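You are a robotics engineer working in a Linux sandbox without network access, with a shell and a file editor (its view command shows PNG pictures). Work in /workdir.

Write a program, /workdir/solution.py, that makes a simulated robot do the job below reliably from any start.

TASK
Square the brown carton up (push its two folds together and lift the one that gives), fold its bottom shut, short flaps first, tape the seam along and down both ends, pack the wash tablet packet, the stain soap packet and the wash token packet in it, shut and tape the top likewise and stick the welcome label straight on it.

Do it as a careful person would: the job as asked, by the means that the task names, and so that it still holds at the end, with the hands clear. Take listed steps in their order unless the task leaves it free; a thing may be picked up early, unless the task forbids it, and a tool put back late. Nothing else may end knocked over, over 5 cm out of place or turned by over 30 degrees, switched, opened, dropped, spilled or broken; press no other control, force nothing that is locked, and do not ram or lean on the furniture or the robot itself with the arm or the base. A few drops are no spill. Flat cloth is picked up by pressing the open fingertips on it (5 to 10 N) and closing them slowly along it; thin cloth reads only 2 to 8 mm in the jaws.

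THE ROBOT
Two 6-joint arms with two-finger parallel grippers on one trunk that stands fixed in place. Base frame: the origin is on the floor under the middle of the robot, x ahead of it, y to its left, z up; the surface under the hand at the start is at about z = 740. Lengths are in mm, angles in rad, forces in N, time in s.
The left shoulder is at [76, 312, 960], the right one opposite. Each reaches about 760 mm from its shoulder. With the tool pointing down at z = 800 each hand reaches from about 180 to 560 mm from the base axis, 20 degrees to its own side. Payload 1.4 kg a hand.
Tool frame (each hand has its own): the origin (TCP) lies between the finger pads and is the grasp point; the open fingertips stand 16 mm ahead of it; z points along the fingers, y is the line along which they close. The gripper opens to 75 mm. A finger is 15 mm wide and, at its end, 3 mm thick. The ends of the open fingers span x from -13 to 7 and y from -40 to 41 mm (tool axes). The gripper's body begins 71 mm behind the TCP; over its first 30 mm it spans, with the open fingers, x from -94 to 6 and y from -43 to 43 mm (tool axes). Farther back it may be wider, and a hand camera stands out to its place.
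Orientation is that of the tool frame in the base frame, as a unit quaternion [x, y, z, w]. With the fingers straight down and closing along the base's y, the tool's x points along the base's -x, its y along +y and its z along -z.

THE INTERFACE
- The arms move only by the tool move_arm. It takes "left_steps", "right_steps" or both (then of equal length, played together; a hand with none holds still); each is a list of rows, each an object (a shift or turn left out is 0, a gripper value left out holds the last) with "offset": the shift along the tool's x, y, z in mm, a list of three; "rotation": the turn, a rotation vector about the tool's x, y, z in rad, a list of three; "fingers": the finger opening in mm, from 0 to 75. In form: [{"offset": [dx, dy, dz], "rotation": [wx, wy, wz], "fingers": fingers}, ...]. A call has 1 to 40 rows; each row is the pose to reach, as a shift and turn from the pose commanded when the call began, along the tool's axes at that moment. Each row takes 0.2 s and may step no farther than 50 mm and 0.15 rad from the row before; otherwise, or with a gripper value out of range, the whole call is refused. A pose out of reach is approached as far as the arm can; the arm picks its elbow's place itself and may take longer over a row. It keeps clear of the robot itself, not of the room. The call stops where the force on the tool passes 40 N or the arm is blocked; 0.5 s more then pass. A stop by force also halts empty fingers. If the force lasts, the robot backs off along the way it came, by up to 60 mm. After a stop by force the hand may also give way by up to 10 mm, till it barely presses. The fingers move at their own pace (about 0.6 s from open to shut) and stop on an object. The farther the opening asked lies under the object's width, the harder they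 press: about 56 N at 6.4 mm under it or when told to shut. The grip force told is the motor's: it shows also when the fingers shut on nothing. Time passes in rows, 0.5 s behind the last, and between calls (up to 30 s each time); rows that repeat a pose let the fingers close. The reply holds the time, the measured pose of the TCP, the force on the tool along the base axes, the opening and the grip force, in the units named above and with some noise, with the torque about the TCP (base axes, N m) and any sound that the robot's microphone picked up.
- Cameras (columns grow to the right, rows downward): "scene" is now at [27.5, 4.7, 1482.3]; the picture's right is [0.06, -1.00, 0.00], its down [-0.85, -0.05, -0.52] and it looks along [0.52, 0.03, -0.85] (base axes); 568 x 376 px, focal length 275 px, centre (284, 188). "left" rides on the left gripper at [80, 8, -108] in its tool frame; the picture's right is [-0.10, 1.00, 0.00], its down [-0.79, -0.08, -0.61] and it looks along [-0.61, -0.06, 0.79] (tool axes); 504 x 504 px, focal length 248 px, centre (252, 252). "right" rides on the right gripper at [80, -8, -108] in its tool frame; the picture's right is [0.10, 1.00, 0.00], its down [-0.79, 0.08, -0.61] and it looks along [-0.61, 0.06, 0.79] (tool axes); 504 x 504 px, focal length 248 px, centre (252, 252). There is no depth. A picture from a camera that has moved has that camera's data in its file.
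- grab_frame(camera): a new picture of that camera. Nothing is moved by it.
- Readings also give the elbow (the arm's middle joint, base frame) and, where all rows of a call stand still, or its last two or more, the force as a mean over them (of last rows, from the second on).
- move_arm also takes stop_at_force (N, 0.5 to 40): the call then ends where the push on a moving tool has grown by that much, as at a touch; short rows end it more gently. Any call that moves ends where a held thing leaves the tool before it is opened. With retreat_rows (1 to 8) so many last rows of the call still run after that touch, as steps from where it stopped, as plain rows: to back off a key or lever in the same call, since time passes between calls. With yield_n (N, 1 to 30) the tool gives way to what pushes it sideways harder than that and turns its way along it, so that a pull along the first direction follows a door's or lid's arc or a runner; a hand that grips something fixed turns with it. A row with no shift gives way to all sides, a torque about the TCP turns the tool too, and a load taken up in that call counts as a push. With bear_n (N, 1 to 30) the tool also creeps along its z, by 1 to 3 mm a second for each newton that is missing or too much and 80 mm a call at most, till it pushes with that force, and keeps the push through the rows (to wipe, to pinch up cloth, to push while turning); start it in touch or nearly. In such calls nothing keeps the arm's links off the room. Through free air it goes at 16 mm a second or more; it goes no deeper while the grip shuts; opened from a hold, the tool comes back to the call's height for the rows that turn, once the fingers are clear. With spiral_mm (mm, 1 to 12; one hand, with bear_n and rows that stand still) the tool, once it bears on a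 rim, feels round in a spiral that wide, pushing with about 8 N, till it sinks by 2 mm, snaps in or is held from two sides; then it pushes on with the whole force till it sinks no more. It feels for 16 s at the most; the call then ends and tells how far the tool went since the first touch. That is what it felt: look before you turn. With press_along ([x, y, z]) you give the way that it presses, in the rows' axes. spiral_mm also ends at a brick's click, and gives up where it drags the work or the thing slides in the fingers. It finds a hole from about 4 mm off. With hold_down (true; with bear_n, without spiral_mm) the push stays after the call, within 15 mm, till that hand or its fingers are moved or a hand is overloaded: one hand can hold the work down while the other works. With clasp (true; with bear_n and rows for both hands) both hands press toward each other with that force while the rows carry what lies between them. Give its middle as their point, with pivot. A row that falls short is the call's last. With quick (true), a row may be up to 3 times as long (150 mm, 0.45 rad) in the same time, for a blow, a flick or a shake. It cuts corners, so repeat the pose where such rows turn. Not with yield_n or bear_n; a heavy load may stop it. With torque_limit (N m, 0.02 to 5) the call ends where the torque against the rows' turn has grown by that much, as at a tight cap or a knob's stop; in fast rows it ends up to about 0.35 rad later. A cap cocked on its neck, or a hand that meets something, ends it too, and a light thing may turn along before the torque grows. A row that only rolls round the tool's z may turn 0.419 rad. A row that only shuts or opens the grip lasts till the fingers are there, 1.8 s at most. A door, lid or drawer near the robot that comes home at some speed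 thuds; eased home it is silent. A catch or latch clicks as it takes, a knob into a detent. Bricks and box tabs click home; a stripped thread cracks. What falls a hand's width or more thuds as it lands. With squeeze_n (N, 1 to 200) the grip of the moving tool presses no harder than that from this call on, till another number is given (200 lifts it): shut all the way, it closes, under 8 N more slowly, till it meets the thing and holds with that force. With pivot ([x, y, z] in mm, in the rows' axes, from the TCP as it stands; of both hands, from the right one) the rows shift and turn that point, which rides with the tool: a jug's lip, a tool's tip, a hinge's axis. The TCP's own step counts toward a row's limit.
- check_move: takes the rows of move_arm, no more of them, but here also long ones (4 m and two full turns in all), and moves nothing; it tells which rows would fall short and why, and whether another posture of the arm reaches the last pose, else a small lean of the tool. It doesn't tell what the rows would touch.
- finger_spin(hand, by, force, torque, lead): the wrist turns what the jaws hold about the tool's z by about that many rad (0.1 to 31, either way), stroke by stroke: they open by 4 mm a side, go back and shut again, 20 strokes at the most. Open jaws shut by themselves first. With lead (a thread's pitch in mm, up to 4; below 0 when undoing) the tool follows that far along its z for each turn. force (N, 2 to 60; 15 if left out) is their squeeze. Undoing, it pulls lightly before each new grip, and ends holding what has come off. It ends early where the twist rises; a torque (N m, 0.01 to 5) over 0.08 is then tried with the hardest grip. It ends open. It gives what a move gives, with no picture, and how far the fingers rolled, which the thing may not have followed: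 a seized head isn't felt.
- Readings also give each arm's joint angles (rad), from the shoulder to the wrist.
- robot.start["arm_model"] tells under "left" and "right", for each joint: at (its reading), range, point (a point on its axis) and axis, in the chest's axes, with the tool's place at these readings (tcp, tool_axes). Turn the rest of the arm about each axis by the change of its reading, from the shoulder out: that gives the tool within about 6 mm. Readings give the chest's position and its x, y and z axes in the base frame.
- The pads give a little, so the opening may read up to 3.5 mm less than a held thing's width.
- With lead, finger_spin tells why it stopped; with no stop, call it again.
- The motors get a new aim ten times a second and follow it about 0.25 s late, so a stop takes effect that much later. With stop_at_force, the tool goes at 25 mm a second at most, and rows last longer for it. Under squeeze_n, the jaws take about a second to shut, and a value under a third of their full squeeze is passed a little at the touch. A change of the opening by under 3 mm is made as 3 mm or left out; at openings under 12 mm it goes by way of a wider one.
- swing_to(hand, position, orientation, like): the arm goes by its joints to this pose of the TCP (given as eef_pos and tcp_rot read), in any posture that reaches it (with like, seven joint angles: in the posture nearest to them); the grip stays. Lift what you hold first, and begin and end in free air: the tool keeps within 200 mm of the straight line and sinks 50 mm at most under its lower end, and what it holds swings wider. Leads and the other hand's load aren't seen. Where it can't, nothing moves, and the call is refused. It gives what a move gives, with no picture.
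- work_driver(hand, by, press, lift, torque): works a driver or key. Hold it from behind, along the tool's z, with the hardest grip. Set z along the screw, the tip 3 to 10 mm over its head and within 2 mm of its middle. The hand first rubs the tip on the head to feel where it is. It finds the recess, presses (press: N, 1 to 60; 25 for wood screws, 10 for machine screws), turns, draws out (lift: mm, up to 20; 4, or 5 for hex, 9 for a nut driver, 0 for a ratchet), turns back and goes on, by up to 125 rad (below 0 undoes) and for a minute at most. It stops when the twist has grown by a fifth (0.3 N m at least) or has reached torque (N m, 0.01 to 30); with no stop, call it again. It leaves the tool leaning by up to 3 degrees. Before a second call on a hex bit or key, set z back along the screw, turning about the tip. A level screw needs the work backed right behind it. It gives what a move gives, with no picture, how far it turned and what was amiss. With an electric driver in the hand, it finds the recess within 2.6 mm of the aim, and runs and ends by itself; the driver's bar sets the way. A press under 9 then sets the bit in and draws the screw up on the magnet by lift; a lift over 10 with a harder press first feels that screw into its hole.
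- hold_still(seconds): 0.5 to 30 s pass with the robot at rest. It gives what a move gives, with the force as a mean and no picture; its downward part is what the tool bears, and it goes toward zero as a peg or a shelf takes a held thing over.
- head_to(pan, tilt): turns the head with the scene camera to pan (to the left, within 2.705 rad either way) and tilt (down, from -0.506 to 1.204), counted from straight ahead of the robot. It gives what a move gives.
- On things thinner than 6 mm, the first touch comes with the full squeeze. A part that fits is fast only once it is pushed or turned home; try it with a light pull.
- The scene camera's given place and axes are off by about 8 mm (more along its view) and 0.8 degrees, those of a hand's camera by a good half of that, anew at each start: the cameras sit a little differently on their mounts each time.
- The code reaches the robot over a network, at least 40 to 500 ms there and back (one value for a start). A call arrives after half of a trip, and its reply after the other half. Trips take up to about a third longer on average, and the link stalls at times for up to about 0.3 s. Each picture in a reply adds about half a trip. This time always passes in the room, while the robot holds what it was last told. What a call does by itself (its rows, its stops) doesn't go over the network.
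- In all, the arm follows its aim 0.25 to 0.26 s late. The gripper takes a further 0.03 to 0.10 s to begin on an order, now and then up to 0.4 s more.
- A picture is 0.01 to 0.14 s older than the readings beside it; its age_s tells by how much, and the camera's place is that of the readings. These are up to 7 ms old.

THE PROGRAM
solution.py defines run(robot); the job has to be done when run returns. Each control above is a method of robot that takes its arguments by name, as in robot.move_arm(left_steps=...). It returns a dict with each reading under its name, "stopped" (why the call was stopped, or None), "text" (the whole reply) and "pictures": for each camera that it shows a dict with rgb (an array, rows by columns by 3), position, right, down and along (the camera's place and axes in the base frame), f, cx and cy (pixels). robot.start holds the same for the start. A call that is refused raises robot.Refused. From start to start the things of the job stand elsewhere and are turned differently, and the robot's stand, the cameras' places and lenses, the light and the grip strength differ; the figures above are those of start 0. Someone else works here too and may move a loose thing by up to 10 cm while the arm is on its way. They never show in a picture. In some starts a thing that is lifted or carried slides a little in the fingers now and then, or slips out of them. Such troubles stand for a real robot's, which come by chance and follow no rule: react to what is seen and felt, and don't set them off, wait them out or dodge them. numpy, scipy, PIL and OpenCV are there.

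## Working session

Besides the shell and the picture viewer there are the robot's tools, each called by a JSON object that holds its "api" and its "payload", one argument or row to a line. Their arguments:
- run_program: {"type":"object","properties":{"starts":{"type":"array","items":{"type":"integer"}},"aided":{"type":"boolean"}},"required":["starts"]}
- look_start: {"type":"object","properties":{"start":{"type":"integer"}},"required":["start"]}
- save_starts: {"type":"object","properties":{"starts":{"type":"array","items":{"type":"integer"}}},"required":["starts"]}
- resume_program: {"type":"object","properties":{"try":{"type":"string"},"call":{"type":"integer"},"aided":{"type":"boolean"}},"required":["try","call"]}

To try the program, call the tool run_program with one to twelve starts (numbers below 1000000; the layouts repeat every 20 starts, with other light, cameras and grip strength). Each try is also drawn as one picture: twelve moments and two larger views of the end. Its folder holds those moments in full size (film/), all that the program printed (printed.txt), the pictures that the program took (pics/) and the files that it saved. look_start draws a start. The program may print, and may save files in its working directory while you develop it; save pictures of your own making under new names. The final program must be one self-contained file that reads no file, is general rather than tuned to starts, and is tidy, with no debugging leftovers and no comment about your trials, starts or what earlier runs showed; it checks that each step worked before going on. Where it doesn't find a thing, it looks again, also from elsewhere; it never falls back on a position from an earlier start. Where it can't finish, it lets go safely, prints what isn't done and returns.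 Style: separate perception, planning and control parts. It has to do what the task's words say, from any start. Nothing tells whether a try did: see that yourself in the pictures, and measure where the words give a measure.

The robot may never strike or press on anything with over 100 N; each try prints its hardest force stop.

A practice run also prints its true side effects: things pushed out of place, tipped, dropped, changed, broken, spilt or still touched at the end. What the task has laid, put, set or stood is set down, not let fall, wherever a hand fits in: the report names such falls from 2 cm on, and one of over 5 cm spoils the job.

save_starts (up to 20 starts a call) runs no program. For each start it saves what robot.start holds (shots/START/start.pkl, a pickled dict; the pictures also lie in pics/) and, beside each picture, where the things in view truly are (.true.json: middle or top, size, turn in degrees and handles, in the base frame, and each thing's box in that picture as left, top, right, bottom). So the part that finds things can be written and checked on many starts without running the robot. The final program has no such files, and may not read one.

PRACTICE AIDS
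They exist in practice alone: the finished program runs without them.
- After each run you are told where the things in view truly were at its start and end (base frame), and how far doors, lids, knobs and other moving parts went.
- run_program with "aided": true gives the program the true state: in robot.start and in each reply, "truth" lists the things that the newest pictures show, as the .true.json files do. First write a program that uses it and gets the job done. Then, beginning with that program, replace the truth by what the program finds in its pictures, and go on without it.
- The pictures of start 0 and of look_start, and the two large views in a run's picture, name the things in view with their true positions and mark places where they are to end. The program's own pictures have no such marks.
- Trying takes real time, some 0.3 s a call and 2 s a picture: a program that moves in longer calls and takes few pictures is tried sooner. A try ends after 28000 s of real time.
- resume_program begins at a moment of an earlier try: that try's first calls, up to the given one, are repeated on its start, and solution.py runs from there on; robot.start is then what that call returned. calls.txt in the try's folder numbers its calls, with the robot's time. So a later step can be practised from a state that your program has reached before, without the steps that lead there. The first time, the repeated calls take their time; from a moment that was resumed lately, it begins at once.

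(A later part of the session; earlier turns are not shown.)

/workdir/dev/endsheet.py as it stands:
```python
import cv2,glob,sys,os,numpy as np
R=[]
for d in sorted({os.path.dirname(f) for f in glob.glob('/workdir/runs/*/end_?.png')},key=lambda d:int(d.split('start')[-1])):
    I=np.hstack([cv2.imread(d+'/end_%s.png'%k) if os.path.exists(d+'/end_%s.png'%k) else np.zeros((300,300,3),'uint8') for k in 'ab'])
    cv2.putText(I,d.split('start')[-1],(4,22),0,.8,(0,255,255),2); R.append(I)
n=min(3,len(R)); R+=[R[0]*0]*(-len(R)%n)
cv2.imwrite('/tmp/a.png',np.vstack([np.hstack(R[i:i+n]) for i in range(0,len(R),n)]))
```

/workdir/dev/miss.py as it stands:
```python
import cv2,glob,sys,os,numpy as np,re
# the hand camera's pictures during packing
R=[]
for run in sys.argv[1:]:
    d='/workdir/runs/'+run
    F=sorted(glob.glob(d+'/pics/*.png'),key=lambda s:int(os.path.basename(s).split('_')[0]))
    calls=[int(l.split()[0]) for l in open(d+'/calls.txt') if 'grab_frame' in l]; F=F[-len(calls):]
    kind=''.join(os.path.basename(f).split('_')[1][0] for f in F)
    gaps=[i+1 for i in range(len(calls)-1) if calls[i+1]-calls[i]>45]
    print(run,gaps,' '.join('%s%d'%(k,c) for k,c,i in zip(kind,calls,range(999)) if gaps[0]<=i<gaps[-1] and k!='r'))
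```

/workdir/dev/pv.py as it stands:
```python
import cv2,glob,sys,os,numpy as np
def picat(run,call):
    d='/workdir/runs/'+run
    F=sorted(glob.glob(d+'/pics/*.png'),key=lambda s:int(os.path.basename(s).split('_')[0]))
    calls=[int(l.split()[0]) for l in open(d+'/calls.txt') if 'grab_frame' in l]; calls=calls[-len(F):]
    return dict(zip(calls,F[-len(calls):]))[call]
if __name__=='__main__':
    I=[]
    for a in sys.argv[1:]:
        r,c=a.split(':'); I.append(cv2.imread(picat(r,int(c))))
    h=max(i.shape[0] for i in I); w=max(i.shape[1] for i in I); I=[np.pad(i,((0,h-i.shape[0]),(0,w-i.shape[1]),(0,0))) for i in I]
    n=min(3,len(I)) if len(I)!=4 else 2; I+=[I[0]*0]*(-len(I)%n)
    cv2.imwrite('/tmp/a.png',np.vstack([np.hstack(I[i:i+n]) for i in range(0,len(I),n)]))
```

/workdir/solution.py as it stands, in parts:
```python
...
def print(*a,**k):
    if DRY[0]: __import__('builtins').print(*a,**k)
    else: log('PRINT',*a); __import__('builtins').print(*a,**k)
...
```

{"api": "resume_program", "payload": {
  "try": "147_start142",
  "call": 738
}}

```text
start 142: the program ran to its end; ended at 1531 s after 8 calls; force stops 0; side effects: none; picture: runs/157_start142/film.png
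truly, at the start (base frame, mm): brown carton middle [334.0, 103.0, 742.0], turned -88.0 degrees; wash tablet packet middle [406.0, 318.0, 758.0], turned 73.0 degrees; brown carton inside top [289.0, 102.0, 818.0], turned -88.0 degrees; stain soap packet middle [351.0, 425.0, 755.0], turned -156.0 degrees; wash token packet middle [246.0, 266.0, 755.0], turned -65.0 degrees; welcome label middle [516.0, -228.0, 815.0], turned -92.0 degrees; brown carton back bottom flap middle [249.0, -49.0, 751.0], turned to 0.0 degrees (shut 90.0, open 0.0); brown carton back wall middle [338.0, -47.0, 751.0], turned to 178.0 degrees (shut 90.0, open 0.0); brown carton front bottom flap middle [245.0, 101.0, 742.0], turned to 0.0 degrees (shut 90.0, open 0.0); brown carton back top flap middle [427.0, -44.0, 751.0], turned to 0.0 degrees (shut 90.0, open 0.0); brown carton left bottom flap middle [248.0, 136.0, 748.0], turned to 0.0 degrees (shut 90.0, open 0.0); brown carton left wall middle [333.0, 138.0, 748.0], turned to 2.0 degrees (shut 90.0, open 0.0); brown carton front top flap middle [422.0, 106.0, 742.0], turned to 0.0 degrees (shut 90.0, open 0.0); brown carton left top flap middle [417.0, 141.0, 748.0], turned to 0.0 degrees (shut 90.0, open 0.0); label feeder middle [542.0, -229.0, 777.0], turned -92.0 degrees; leaflet middle [645.0, 157.0, 873.0], turned -80.0 degrees
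truly, at the end (base frame, mm): brown carton middle [385.0, 112.0, 792.0], turned 1.0 degrees; welcome label middle [385.0, 73.0, 845.0], turned -89.0 degrees; brown carton right top flap middle [463.0, 35.0, 836.0], turned to 94.5 degrees (shut 90.0, open 0.0); brown carton right wall middle [501.0, 37.0, 792.0], turned to 87.4 degrees (shut 90.0, open 0.0); brown carton front top flap middle [385.0, 74.0, 843.0], turned to 90.4 degrees (shut 90.0, open 0.0); brown carton back top flap middle [393.0, -3.0, 843.0], turned to 90.3 degrees (shut 90.0, open 0.0); leaflet middle [645.0, 157.0, 873.0], turned -80.0 degrees; brown carton left top flap middle [315.0, 36.0, 836.0], turned to 95.0 degrees (shut 90.0, open 0.0); brown carton left wall middle [277.0, 33.0, 792.0], turned to 87.4 degrees (shut 90.0, open 0.0); label feeder middle [542.0, -229.0, 777.0], turned -92.0 degrees; red tape gun middle [473.0, -407.0, 769.0], turned -2.0 degrees
truly, parts that move: brown carton back bottom flap turns from 90 (shut) to 0 (open) degrees: 0 at the start, 0 to 90.4 on the way, 90 at the end; brown carton back wall turns from 90 (shut) to 0 (open) degrees: 178 at the start, 45 to 178 on the way, 92.6 at the end; brown carton front bottom flap turns from 90 (shut) to 0 (open) degrees: 0 at the start, -0.6 to 90.5 on the way, 90 at the end; brown carton back top flap turns from 90 (shut) to 0 (open) degrees: 0 at the start, -2.8 to 90.4 on the way, 90.3 at the end; brown carton left bottom flap turns from 90 (shut) to 0 (open) degrees: 0 at the start, -0.1 to 165.4 on the way, 89.7 at the end; brown carton left wall turns from 90 (shut) to 0 (open) degrees: 2 at the start, 2 to 135 on the way, 87.4 at the end; brown carton front top flap turns from 90 (shut) to 0 (open) degrees: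 0 at the start, -2.1 to 90.5 on the way, 90.4 at the end; brown carton left top flap turns from 90 (shut) to 0 (open) degrees: 0 at the start, -0.2 to 163.6 on the way, 95 at the end
```

{"api": "resume_program", "payload": {
  "try": "147_start141",
  "call": 776
}}

```text
start 141: the program ran to its end; ended at 1436 s after 9 calls; force stops 0; side effects: none; picture: runs/158_start141/film.png
truly, at the start (base frame, mm): brown carton middle [287.0, 55.0, 742.0], turned -76.0 degrees; wash tablet packet middle [471.0, 342.0, 758.0], turned 126.0 degrees; brown carton inside top [244.0, 44.0, 818.0], turned -76.0 degrees; stain soap packet middle [250.0, 331.0, 755.0], turned -26.0 degrees; wash token packet middle [440.0, 140.0, 755.0], turned 70.0 degrees; welcome label middle [464.0, -340.0, 815.0], turned -85.0 degrees; brown carton back bottom flap middle [238.0, -112.0, 751.0], turned to 0.0 degrees (shut 90.0, open 0.0); brown carton back wall middle [324.0, -90.0, 751.0], turned to 178.0 degrees (shut 90.0, open 0.0); brown carton front bottom flap middle [201.0, 33.0, 742.0], turned to 0.0 degrees (shut 90.0, open 0.0); brown carton back top flap middle [410.0, -68.0, 751.0], turned to 0.0 degrees (shut 90.0, open 0.0); brown carton left bottom flap middle [196.0, 68.0, 748.0], turned to 0.0 degrees (shut 90.0, open 0.0); brown carton left wall middle [278.0, 89.0, 748.0], turned to 2.0 degrees (shut 90.0, open 0.0); brown carton front top flap middle [373.0, 77.0, 742.0], turned to 0.0 degrees (shut 90.0, open 0.0); brown carton left top flap middle [360.0, 110.0, 748.0], turned to 0.0 degrees (shut 90.0, open 0.0); label feeder middle [490.0, -338.0, 777.0], turned -85.0 degrees; leaflet middle [664.0, 40.0, 873.0], turned -94.0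 degrees
truly, at the end (base frame, mm): brown carton middle [477.0, 113.0, 792.0], turned -76.0 degrees; welcome label middle [375.0, 81.0, 845.0], turned 13.0 degrees; brown carton right top flap middle [419.0, 20.0, 837.0], turned to 93.1 degrees (shut 90.0, open 0.0); brown carton left top flap middle [387.0, 165.0, 836.0], turned to 95.2 degrees (shut 90.0, open 0.0); brown carton right wall middle [429.0, -16.0, 792.0], turned to 87.4 degrees (shut 90.0, open 0.0); brown carton left wall middle [376.0, 201.0, 792.0], turned to 87.4 degrees (shut 90.0, open 0.0); brown carton front top flap middle [439.0, 105.0, 843.0], turned to 90.3 degrees (shut 90.0, open 0.0); brown carton back top flap middle [366.0, 80.0, 843.0], turned to 90.3 degrees (shut 90.0, open 0.0); brown carton back wall middle [329.0, 71.0, 792.0], turned to 92.6 degrees (shut 90.0, open 0.0); leaflet middle [665.0, 40.0, 873.0], turned -94.0 degrees; label feeder middle [490.0, -338.0, 777.0], turned -85.0 degrees
truly, parts that move: brown carton back bottom flap turns from 90 (shut) to 0 (open) degrees: 0 at the start, -1 to 90.5 on the way, 90 at the end; brown carton back wall turns from 90 (shut) to 0 (open) degrees: 178 at the start, 45 to 178 on the way, 92.6 at the end; brown carton front bottom flap turns from 90 (shut) to 0 (open) degrees: 0 at the start, 0 to 90.5 on the way, 90 at the end; brown carton back top flap turns from 90 (shut) to 0 (open) degrees: 0 at the start, -1.9 to 90.4 on the way, 90.3 at the end; brown carton left bottom flap turns from 90 (shut) to 0 (open) degrees: 0 at the start, -0.1 to 168.3 on the way, 89.7 at the end; brown carton left wall turns from 90 (shut) to 0 (open) degrees: 2 at the start, 2 to 135 on the way, 87.4 at the end; brown carton front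 top flap turns from 90 (shut) to 0 (open) degrees: 0 at the start, -2.1 to 90.5 on the way, 90.3 at the end; brown carton left top flap turns from 90 (shut) to 0 (open) degrees: 0 at the start, 0 to 163.9 on the way, 95.2 at the end
```

{"api": "resume_program", "payload": {
  "try": "147_start140",
  "call": 760
}}

```text
start 140: the program ran to its end; ended at 1415 s after 8 calls; force stops 0; side effects: none; picture: runs/159_start140/film.png
truly, at the start (base frame, mm): brown carton middle [422.0, -38.0, 742.0], turned 7.0 degrees; wash tablet packet middle [613.0, 256.0, 758.0], turned -152.0 degrees; brown carton inside top [427.0, -82.0, 818.0], turned 7.0 degrees; stain soap packet middle [381.0, 224.0, 755.0], turned -80.0 degrees; wash token packet middle [487.0, 267.0, 755.0], turned -64.0 degrees; welcome label middle [566.0, -255.0, 815.0], turned -84.0 degrees; brown carton left wall middle [387.0, -42.0, 748.0], turned to 2.0 degrees (shut 90.0, open 0.0); brown carton left bottom flap middle [396.0, -126.0, 748.0], turned to 0.0 degrees (shut 90.0, open 0.0); brown carton front bottom flap middle [432.0, -126.0, 742.0], turned to 0.0 degrees (shut 90.0, open 0.0); brown carton left top flap middle [377.0, 42.0, 748.0], turned to 0.0 degrees (shut 90.0, open 0.0); brown carton front top flap middle [412.0, 50.0, 742.0], turned to 0.0 degrees (shut 90.0, open 0.0); brown carton back wall middle [571.0, -21.0, 751.0], turned to 178.0 degrees (shut 90.0, open 0.0); brown carton back bottom flap middle [581.0, -109.0, 751.0], turned to 0.0 degrees (shut 90.0, open 0.0); brown carton back top flap middle [560.0, 67.0, 751.0], turned to 0.0 degrees (shut 90.0, open 0.0); label feeder middle [592.0, -252.0, 777.0], turned -84.0 degrees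; brown carton right top flap middle [596.0, 67.0, 744.0], turned to -0.0 degrees (shut 90.0, open 0.0)
truly, at the end (base frame, mm): brown carton middle [435.0, 171.0, 792.0], turned 12.0 degrees; welcome label middle [446.0, 130.0, 845.0], turned -78.0 degrees; brown carton right top flap middle [527.0, 110.0, 839.0], turned to 90.4 degrees (shut 90.0, open 0.0); brown carton right wall middle [564.0, 119.0, 792.0], turned to 87.4 degrees (shut 90.0, open 0.0); brown carton front top flap middle [443.0, 134.0, 843.0], turned to 90.3 degrees (shut 90.0, open 0.0); brown carton back top flap middle [466.0, 59.0, 843.0], turned to 90.1 degrees (shut 90.0, open 0.0); brown carton left top flap middle [382.0, 83.0, 838.0], turned to 91.9 degrees (shut 90.0, open 0.0); leaflet middle [801.0, 77.0, 873.0], turned -91.0 degrees; brown carton left wall middle [345.0, 73.0, 792.0], turned to 87.4 degrees (shut 90.0, open 0.0); red tape gun middle [422.0, -511.0, 769.0], turned -5.0 degrees; label feeder middle [592.0, -252.0, 777.0], turned -84.0 degrees
truly, parts that move: brown carton left wall turns from 90 (shut) to 0 (open) degrees: 2 at the start, 2 to 135 on the way, 87.4 at the end; brown carton left bottom flap turns from 90 (shut) to 0 (open) degrees: 0 at the start, -0.4 to 170.6 on the way, 89.7 at the end; brown carton front bottom flap turns from 90 (shut) to 0 (open) degrees: 0 at the start, -1 to 90.5 on the way, 90 at the end; brown carton left top flap turns from 90 (shut) to 0 (open) degrees: 0 at the start, 0 to 164.6 on the way, 91.9 at the end; brown carton front top flap turns from 90 (shut) to 0 (open) degrees: 0 at the start, -2.3 to 90.4 on the way, 90.3 at the end; brown carton back wall turns from 90 (shut) to 0 (open) degrees: 178 at the start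, 45 to 178 on the way, 92.6 at the end; brown carton back bottom flap turns from 90 (shut) to 0 (open) degrees: 0 at the start, -1.4 to 90.5 on the way, 90 at the end; brown carton back top flap turns from 90 (shut) to 0 (open) degrees: 0 at the start, -2.3 to 90.3 on the way, 90.1 at the end
```

{"api": "resume_program", "payload": {
  "try": "147_start139",
  "call": 780
}}

```text
start 139: the program ran to its end; ended at 1362 s after 8 calls; force stops 0; side effects: none; picture: runs/160_start139/film.png
truly, at the start (base frame, mm): brown carton middle [286.0, 103.0, 742.0], turned -73.0 degrees; wash tablet packet middle [508.0, 314.0, 758.0], turned -95.0 degrees; brown carton inside top [243.0, 90.0, 818.0], turned -73.0 degrees; stain soap packet middle [339.0, 452.0, 755.0], turned 150.0 degrees; wash token packet middle [400.0, 327.0, 755.0], turned -4.0 degrees; welcome label middle [490.0, -211.0, 815.0], turned -100.0 degrees; brown carton back wall middle [330.0, -40.0, 751.0], turned to 178.0 degrees (shut 90.0, open 0.0); brown carton back bottom flap middle [246.0, -66.0, 751.0], turned to 0.0 degrees (shut 90.0, open 0.0); brown carton front bottom flap middle [201.0, 77.0, 742.0], turned to 0.0 degrees (shut 90.0, open 0.0); brown carton left wall middle [276.0, 137.0, 748.0], turned to 2.0 degrees (shut 90.0, open 0.0); brown carton left bottom flap middle [194.0, 112.0, 748.0], turned to 0.0 degrees (shut 90.0, open 0.0); brown carton back top flap middle [415.0, -13.0, 751.0], turned to 0.0 degrees (shut 90.0, open 0.0); brown carton front top flap middle [371.0, 130.0, 742.0], turned to 0.0 degrees (shut 90.0, open 0.0); brown carton left top flap middle [357.0, 162.0, 748.0], turned to 0.0 degrees (shut 90.0, open 0.0); label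 feeder middle [515.0, -216.0, 777.0], turned -100.0 degrees; leaflet middle [684.0, 102.0, 873.0], turned -88.0 degrees
truly, at the end (base frame, mm): brown carton middle [426.0, 20.0, 792.0], turned -170.0 degrees; welcome label middle [398.0, 130.0, 845.0], turned -80.0 degrees; brown carton left top flap middle [482.0, 106.0, 839.0], turned to 90.9 degrees (shut 90.0, open 0.0); brown carton left wall middle [519.0, 115.0, 792.0], turned to 87.4 degrees (shut 90.0, open 0.0); leaflet middle [684.0, 102.0, 873.0], turned -88.0 degrees; brown carton back top flap middle [399.0, 132.0, 843.0], turned to 90.4 degrees (shut 90.0, open 0.0); brown carton front top flap middle [419.0, 57.0, 843.0], turned to 90.2 degrees (shut 90.0, open 0.0); brown carton back wall middle [392.0, 170.0, 792.0], turned to 92.6 degrees (shut 90.0, open 0.0); brown carton right top flap middle [336.0, 83.0, 837.0], turned to 93.7 degrees (shut 90.0, open 0.0); brown carton right wall middle [299.0, 75.0, 792.0], turned to 87.4 degrees (shut 90.0, open 0.0); red tape gun middle [351.0, -409.0, 769.0], turned 14.0 degrees; label feeder middle [515.0, -216.0, 777.0], turned -100.0 degrees
truly, parts that move: brown carton back wall turns from 90 (shut) to 0 (open) degrees: 178 at the start, 45 to 178 on the way, 92.6 at the end; brown carton back bottom flap turns from 90 (shut) to 0 (open) degrees: 0 at the start, -0.4 to 90.4 on the way, 90 at the end; brown carton front bottom flap turns from 90 (shut) to 0 (open) degrees: 0 at the start, 0 to 90.4 on the way, 90 at the end; brown carton left wall turns from 90 (shut) to 0 (open) degrees: 2 at the start, 2 to 135 on the way, 87.4 at the end; brown carton left bottom flap turns from 90 (shut) to 0 (open) degrees: 0 at the start, 0 to 164.3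 on the way, 89.7 at the end; brown carton back top flap turns from 90 (shut) to 0 (open) degrees: 0 at the start, -2.7 to 90.4 on the way, 90.4 at the end; brown carton front top flap turns from 90 (shut) to 0 (open) degrees: 0 at the start, -2.6 to 90.3 on the way, 90.2 at the end; brown carton left top flap turns from 90 (shut) to 0 (open) degrees: 0 at the start, 0 to 159.6 on the way, 90.9 at the end
```

{"api": "resume_program", "payload": {
  "try": "147_start138",
  "call": 772
}}

```text
start 138: the program ran to its end; ended at 1394 s after 8 calls; force stops 0; side effects: none; picture: runs/161_start138/film.png
truly, at the start (base frame, mm): brown carton middle [416.0, 54.0, 742.0], turned -64.0 degrees; wash tablet packet middle [472.0, 404.0, 758.0], turned 29.0 degrees; brown carton inside top [376.0, 35.0, 818.0], turned -64.0 degrees; stain soap packet middle [348.0, 387.0, 755.0], turned -90.0 degrees; wash token packet middle [355.0, 242.0, 755.0], turned 94.0 degrees; welcome label middle [584.0, -263.0, 815.0], turned -73.0 degrees; brown carton left bottom flap middle [324.0, 49.0, 748.0], turned to 0.0 degrees (shut 90.0, open 0.0); brown carton front bottom flap middle [336.0, 15.0, 742.0], turned to 0.0 degrees (shut 90.0, open 0.0); brown carton left wall middle [401.0, 86.0, 748.0], turned to 2.0 degrees (shut 90.0, open 0.0); brown carton back bottom flap middle [402.0, -119.0, 751.0], turned to 0.0 degrees (shut 90.0, open 0.0); brown carton back wall middle [481.0, -81.0, 751.0], turned to 178.0 degrees (shut 90.0, open 0.0); brown carton left top flap middle [477.0, 123.0, 748.0], turned to 0.0 degrees (shut 90.0, open 0.0); brown carton front top flap middle [496.0, 93.0, 742.0], turned to 0.0 degrees (shut 90.0, open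 0.0); brown carton back top flap middle [561.0, -42.0, 751.0], turned to 0.0 degrees (shut 90.0, open 0.0)
truly, at the end (base frame, mm): brown carton middle [384.0, 170.0, 792.0], turned 9.0 degrees; welcome label middle [391.0, 128.0, 845.0], turned -81.0 degrees; brown carton right top flap middle [472.0, 105.0, 838.0], turned to 92.0 degrees (shut 90.0, open 0.0); brown carton right wall middle [510.0, 112.0, 792.0], turned to 87.4 degrees (shut 90.0, open 0.0); brown carton front top flap middle [390.0, 132.0, 843.0], turned to 90.4 degrees (shut 90.0, open 0.0); brown carton back top flap middle [408.0, 57.0, 843.0], turned to 90.2 degrees (shut 90.0, open 0.0); brown carton back wall middle [414.0, 19.0, 792.0], turned to 92.6 degrees (shut 90.0, open 0.0); brown carton left top flap middle [326.0, 85.0, 836.0], turned to 95.3 degrees (shut 90.0, open 0.0); leaflet middle [769.0, 126.0, 873.0], turned -97.0 degrees; brown carton left wall middle [289.0, 77.0, 792.0], turned to 87.4 degrees (shut 90.0, open 0.0); red tape gun middle [521.0, -474.0, 769.0], turned -26.0 degrees; label feeder middle [608.0, -255.0, 777.0], turned -73.0 degrees
truly, parts that move: brown carton left bottom flap turns from 90 (shut) to 0 (open) degrees: 0 at the start, 0 to 166.9 on the way, 89.7 at the end; brown carton front bottom flap turns from 90 (shut) to 0 (open) degrees: 0 at the start, 0 to 90.4 on the way, 90 at the end; brown carton left wall turns from 90 (shut) to 0 (open) degrees: 2 at the start, 2 to 130.5 on the way, 87.4 at the end; brown carton back bottom flap turns from 90 (shut) to 0 (open) degrees: 0 at the start, 0 to 90.4 on the way, 90 at the end; brown carton back wall turns from 90 (shut) to 0 (open) degrees: 178 at the start, 49.5 to 178 on the way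, 92.6 at the end; brown carton left top flap turns from 90 (shut) to 0 (open) degrees: 0 at the start, -0.3 to 167 on the way, 95.3 at the end; brown carton front top flap turns from 90 (shut) to 0 (open) degrees: 0 at the start, -2.4 to 90.5 on the way, 90.4 at the end; brown carton back top flap turns from 90 (shut) to 0 (open) degrees: 0 at the start, -2.4 to 90.4 on the way, 90.2 at the end
```

```bash
cd /workdir; cp solution_147.py solution.py; cd dev; sed -i "s/key=lambda d:int(d.split('start')\[-1\])):/key=lambda d:int(d.split('start')[-1])):\n    if sys.argv[1:] and d.split('start')[-1] not in sys.argv[1:]: continue/" endsheet.py; python3 endsheet.py 138 139 140 141 142 147
```

```text
(no output)
```

View /tmp/a.png

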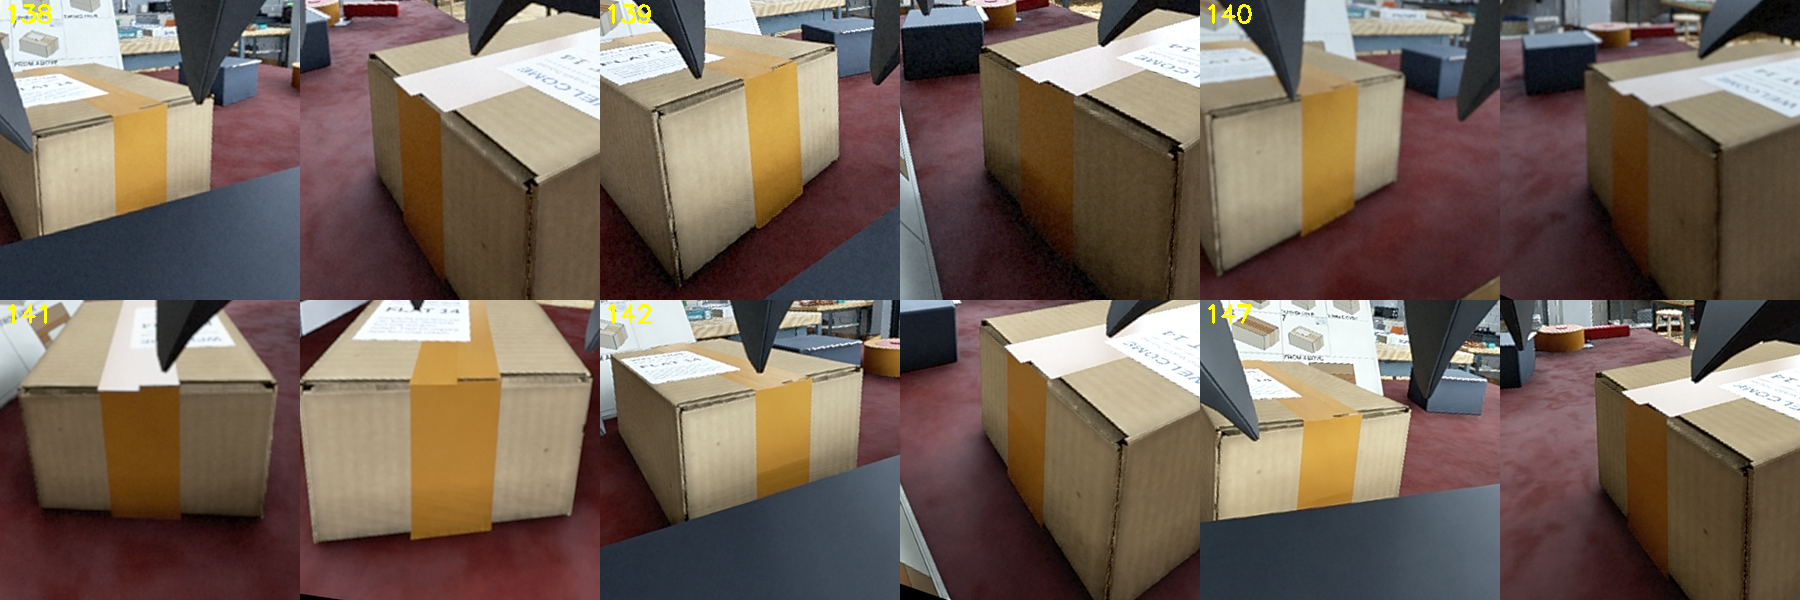

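```bash
cd /workdir/dev; python3 miss.py 147_start139 147_start138; python3 miss.py 147_start143 | cut -c1-60; grep "grab_frame" ../runs/147_start143/calls.txt | head -60 | awk '{printf "%s ",$1}'; echo; cd ..; cmp solution.py runs/147_start149/solution.py && echo same; grep -nE "open\(|pickle|imwrite|imread|truth|np\.load|os\.|sys\.|start [0-9]|trial|earlier run|TODO|debug" solution.py; grep -c "print(" solution.py; head -20 solution.py; grep -n "^# [A-Z]" solution.py; cat src/t_packets.py
```

```text
147_start139 [91, 189] s346 s350 l351 s353 s354 l355 s359 l360 s369 l370 s374 l375 s384 l385 s389 l390 s404 l405 s407 s409 l410 s420 l421 s424 l425 s433 s436 l437 s439 s441 l442 s454 l455 s457 l458 s466 l467 s479 l480 s481 s483 l484 s490 l491 s500 l501 s502 s504 l505 s511 l512 s522 l523 s524 s527 l528 s545 l546 s549 l550 s558 l559 s563 l564 s583 l584 s589 l591 s609 l610 s612 s614 s623 l624 s631 l632 s635
147_start138 [87, 187] s331 s335 l336 s338 s339 l340 s344 l345 s354 l355 s359 l360 s370 l371 s375 l376 s385 l386 s390 l391 s405 l406 s408 s410 s422 l423 s426 l427 s433 l434 s445 l446 s447 s449 l450 s458 s461 l462 s464 s466 l467 s473 l474 s484 l485 s486 s488 l489 s495 l496 s505 l506 s507 s510 l511 s528 l529 s532 l533 s546 l547 s551 l552 s573 l574 s579 l581 s600 l601 s603 s605 s614 l615 s622 l623 s625
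147_start143 [102, 195] s379 s383 l384 s386 s387 l388 s392 l
6 8 10 12 14 16 18 20 22 24 26 29 31 33 35 37 39 41 43 45 47 50 51 58 61 62 63 64 66 67 77 78 80 81 91 92 94 95 106 107 108 111 112 113 117 118 119 122 123 124 154 155 156 157 159 160 173 174 175 178 
same
694:        trial = [adjusted(arm, errors) for arm, errors in zip(arms, np.reshape(x[6:], (2, -1)))]
696:                               + [new.pose(np.array(postures[arm])) @ new.camera for arm, new in zip(arms, trial)])
997:def flat_or_open(views, table, behind, last):
4
"""Make up a flat carton, pack three packets in it, tape it shut and label it.

The file has four parts: models (geometry, arms, things), perception, planning and control, and the job itself.
Lengths are in mm, forces in N; poses are 4 x 4 matrices in the base frame unless said otherwise.
"""
import contextlib
import copy
import functools
import itertools
import re

import cv2
import numpy as np
from scipy import ndimage
from scipy.spatial import ConvexHull, KDTree
from scipy.spatial.transform import Rotation

# ======================================================================================================================
# Models: geometry
# ======================================================================================================================
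19:# Models: geometry
149:# Models: the arms
284:# Models: the things of the job
422:# The label's frame has y along its length, toward the back of the feeder over whose front it hangs.
451:# Perception: fitting outlines to pictures
641:# Perception: calibrating arms and cameras against each other
715:# Perception: finding the things
971:# Perception: telling whether a step has worked
1059:# Planning
1316:# Planning: the hands' paths in each step
1318:# They are given in a frame of the work whose x points away from the robot and whose z points up.
1552:# The lane of the tape has its origin on the middle of the seam and its x along the stroke, toward the robot.
1557:# The roller's way round the carton: along, up, and the slope of the gun's handle.
1620:# Where the label may go, in the carton's own frame: along the seam, on one half of the top.
1804:# Control
2225:# The job
class PacketWork(CartonWork):
    """Moving the packets out of the way, and into the carton."""

    def clear_packets(self):
        for packet in sorted(set(PACKETS) & set(self.scene.poses), key=lambda packet: self.scene.poses[packet][0, 3]):
            self.park(packet)

    def park(self, packet):
        """See to it that a packet lies where the left hand can take it from above, and off the stations."""
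        for load in (4, 6, 8, 9, 9, 9, 9, 9):       # in case it has to be dragged, and the fingertips slip on it
            getting_there = functools.partial(self.carrying_mark, self.left, packet)
            spot = parking_spot(self.left, packet, self.scene, self.stations, getting_there)
            if spot is None:
                self.drag_packet(packet, load)
            elif gap_between(spot, self.scene.poses[packet])[0] > 0:
                self.carry_low(self.left, packet, spot)
            else:
                return
            self.eyes.confirm(packet, [self.left])
        raise Trouble("the %s cannot be got out of the way" % packet.name)

    def pack(self, packet):
        """Put a packet in the carton, unless it has got there already, and see it there."""
        arm, carton = self.left, self.carton
        if packet in self.scene.poses:
            self.crosswise()
            self.lower_in(packet)
        else:
            work = facing_right(self.scene.poses[carton]) @ carton.middle()
            self.control.travel(arm, self.ways([packing_move(arm, packet)], work, carton)[arm][0], 0)
        self.eyes.confirm(carton, [arm])
        if not any(shows_inside(view, packet, self.scene.poses[carton] @ carton.middle()) for view in self.eyes.views):
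            self.eyes.locate(packet)
            raise Trouble("the %s is not in the carton" % packet.name)

    def lower_in(self, packet):
        arm, control, carton = self.left, self.control, self.carton
        if self.mark([picking_move(arm, packet)], self.scene.poses[packet], packet) < -0.8:
            self.park(packet)
        picking = [picking_move(arm, packet)]
        path = self.approach(packet, lambda pose: self.ways(picking, pose, packet), packet.opening)[arm]
        self.take(arm, packet, path[1])
        control.follow({arm: path[0]}, 12)
        path = self.approach_carton([packing_move(arm, packet)], facing_right, None)[arm]
        control.settle({arm: path[0]}, 2.5)
        control.follow({arm: path[1:-1]}, 12)
        self.set_down(arm, path[-1] @ inv(arm.grip), packet.width + 9)
        del self.scene.poses[packet]
        if packet is TABLETS:
            push = self.ways([stowing_move(arm)], facing_right(self.scene.poses[carton]) @ carton.middle(), carton)[arm]
            control.follow({arm: push[0]}, 8)
            control.grip([arm], 0)
            control.follow({arm: push[1:]}, 6)
        control.follow({arm: path[-2::-1]}, 12)

    def drag_packet(self, packet, load):
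        arm, control = self.left, self.control

        def plan(pose):
            return self.ways([dragging_move(arm, packet, dragging_route(arm, packet, self.scene))], HERE, packet)

        path = self.approach(packet, plan)[arm]
        control.follow({arm: path[1]}, 10)
        control.follow({arm: dragging(arm, path[1:-1], load)}, 10)
        control.lift([arm])
        self.scene.poses[packet] = shift(place(path[-2]) - place(path[1])) @ self.scene.poses[packet]
```

```bash
cd /workdir/dev; python3 - <<'E'
from pv import *
def sc(r,c):
    i=cv2.resize(cv2.imread(picat(r,c))[70:290,70:400],(450,300),interpolation=cv2.INTER_CUBIC); cv2.putText(i,'%s:%d'%(r[-3:],c),(4,22),0,.7,(0,255,255),2); return i
def hd(r,c,g=.7):
    i=cv2.resize(np.clip((cv2.imread(picat(r,c))[20:400,60:440]/255.)**g*255,0,255).astype('uint8'),(300,300),interpolation=cv2.INTER_AREA); cv2.putText(i,'%s:%d'%(r[-3:],c),(4,22),0,.7,(0,255,255),2); return i
a,b,c='147_start139','147_start138','147_start143'
R=[np.hstack([sc(a,424),sc(a,433),hd(a,480,.5),hd(a,501,.5)]),np.hstack([sc(b,449),sc(b,458),hd(b,450),hd(b,467)]),np.hstack([sc(c,50),sc(c,58),hd(c,51),hd(c,67)])]
cv2.imwrite('/tmp/a.png',np.vstack(R))
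E
```

```text
(no output)
```

View /tmp/a.png

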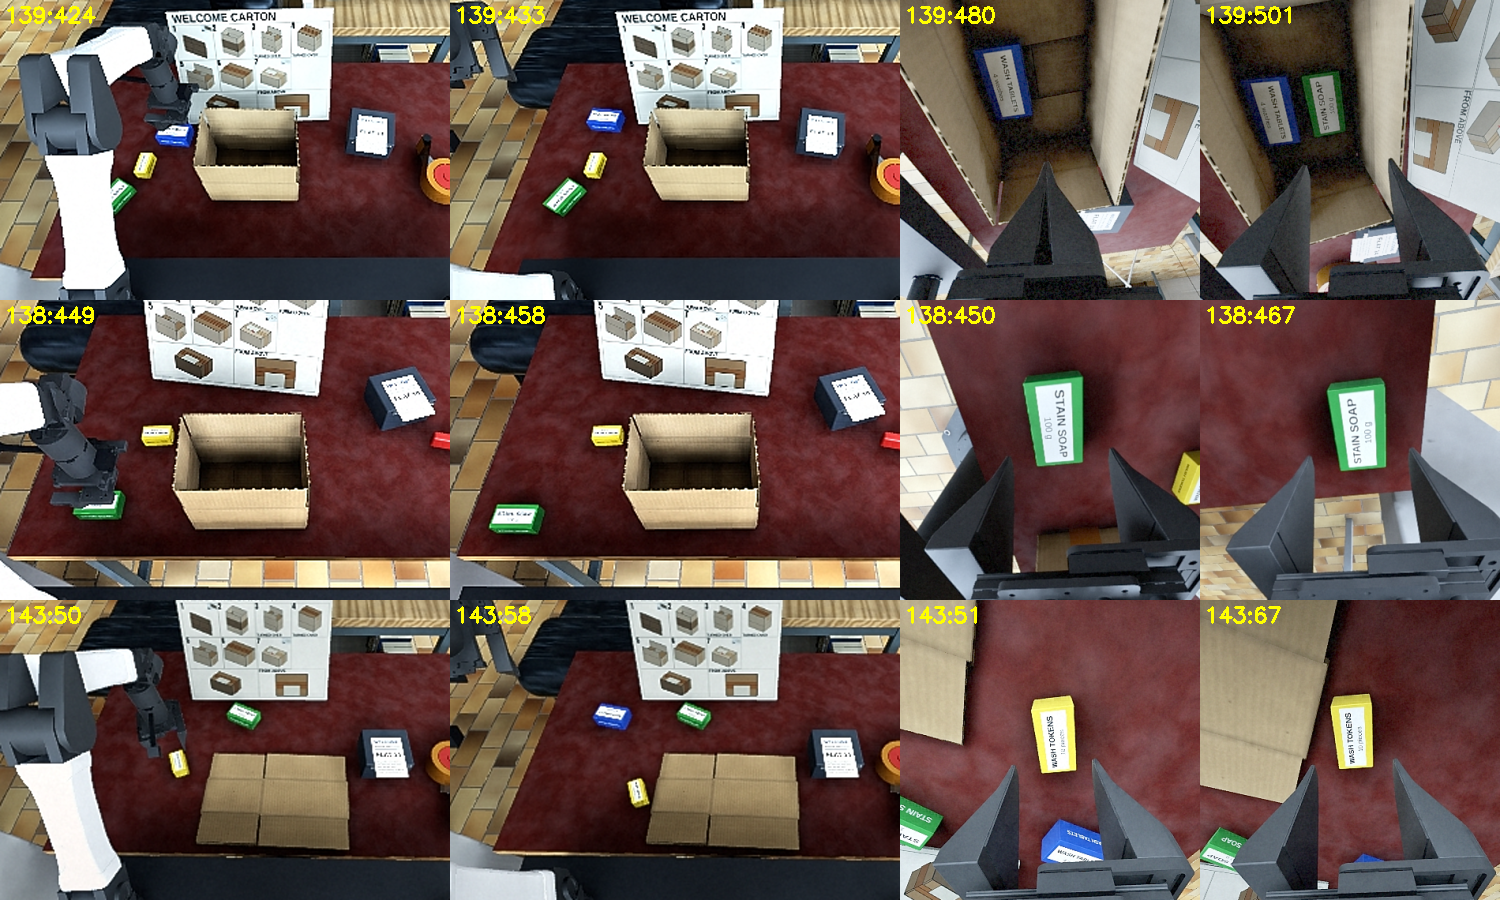

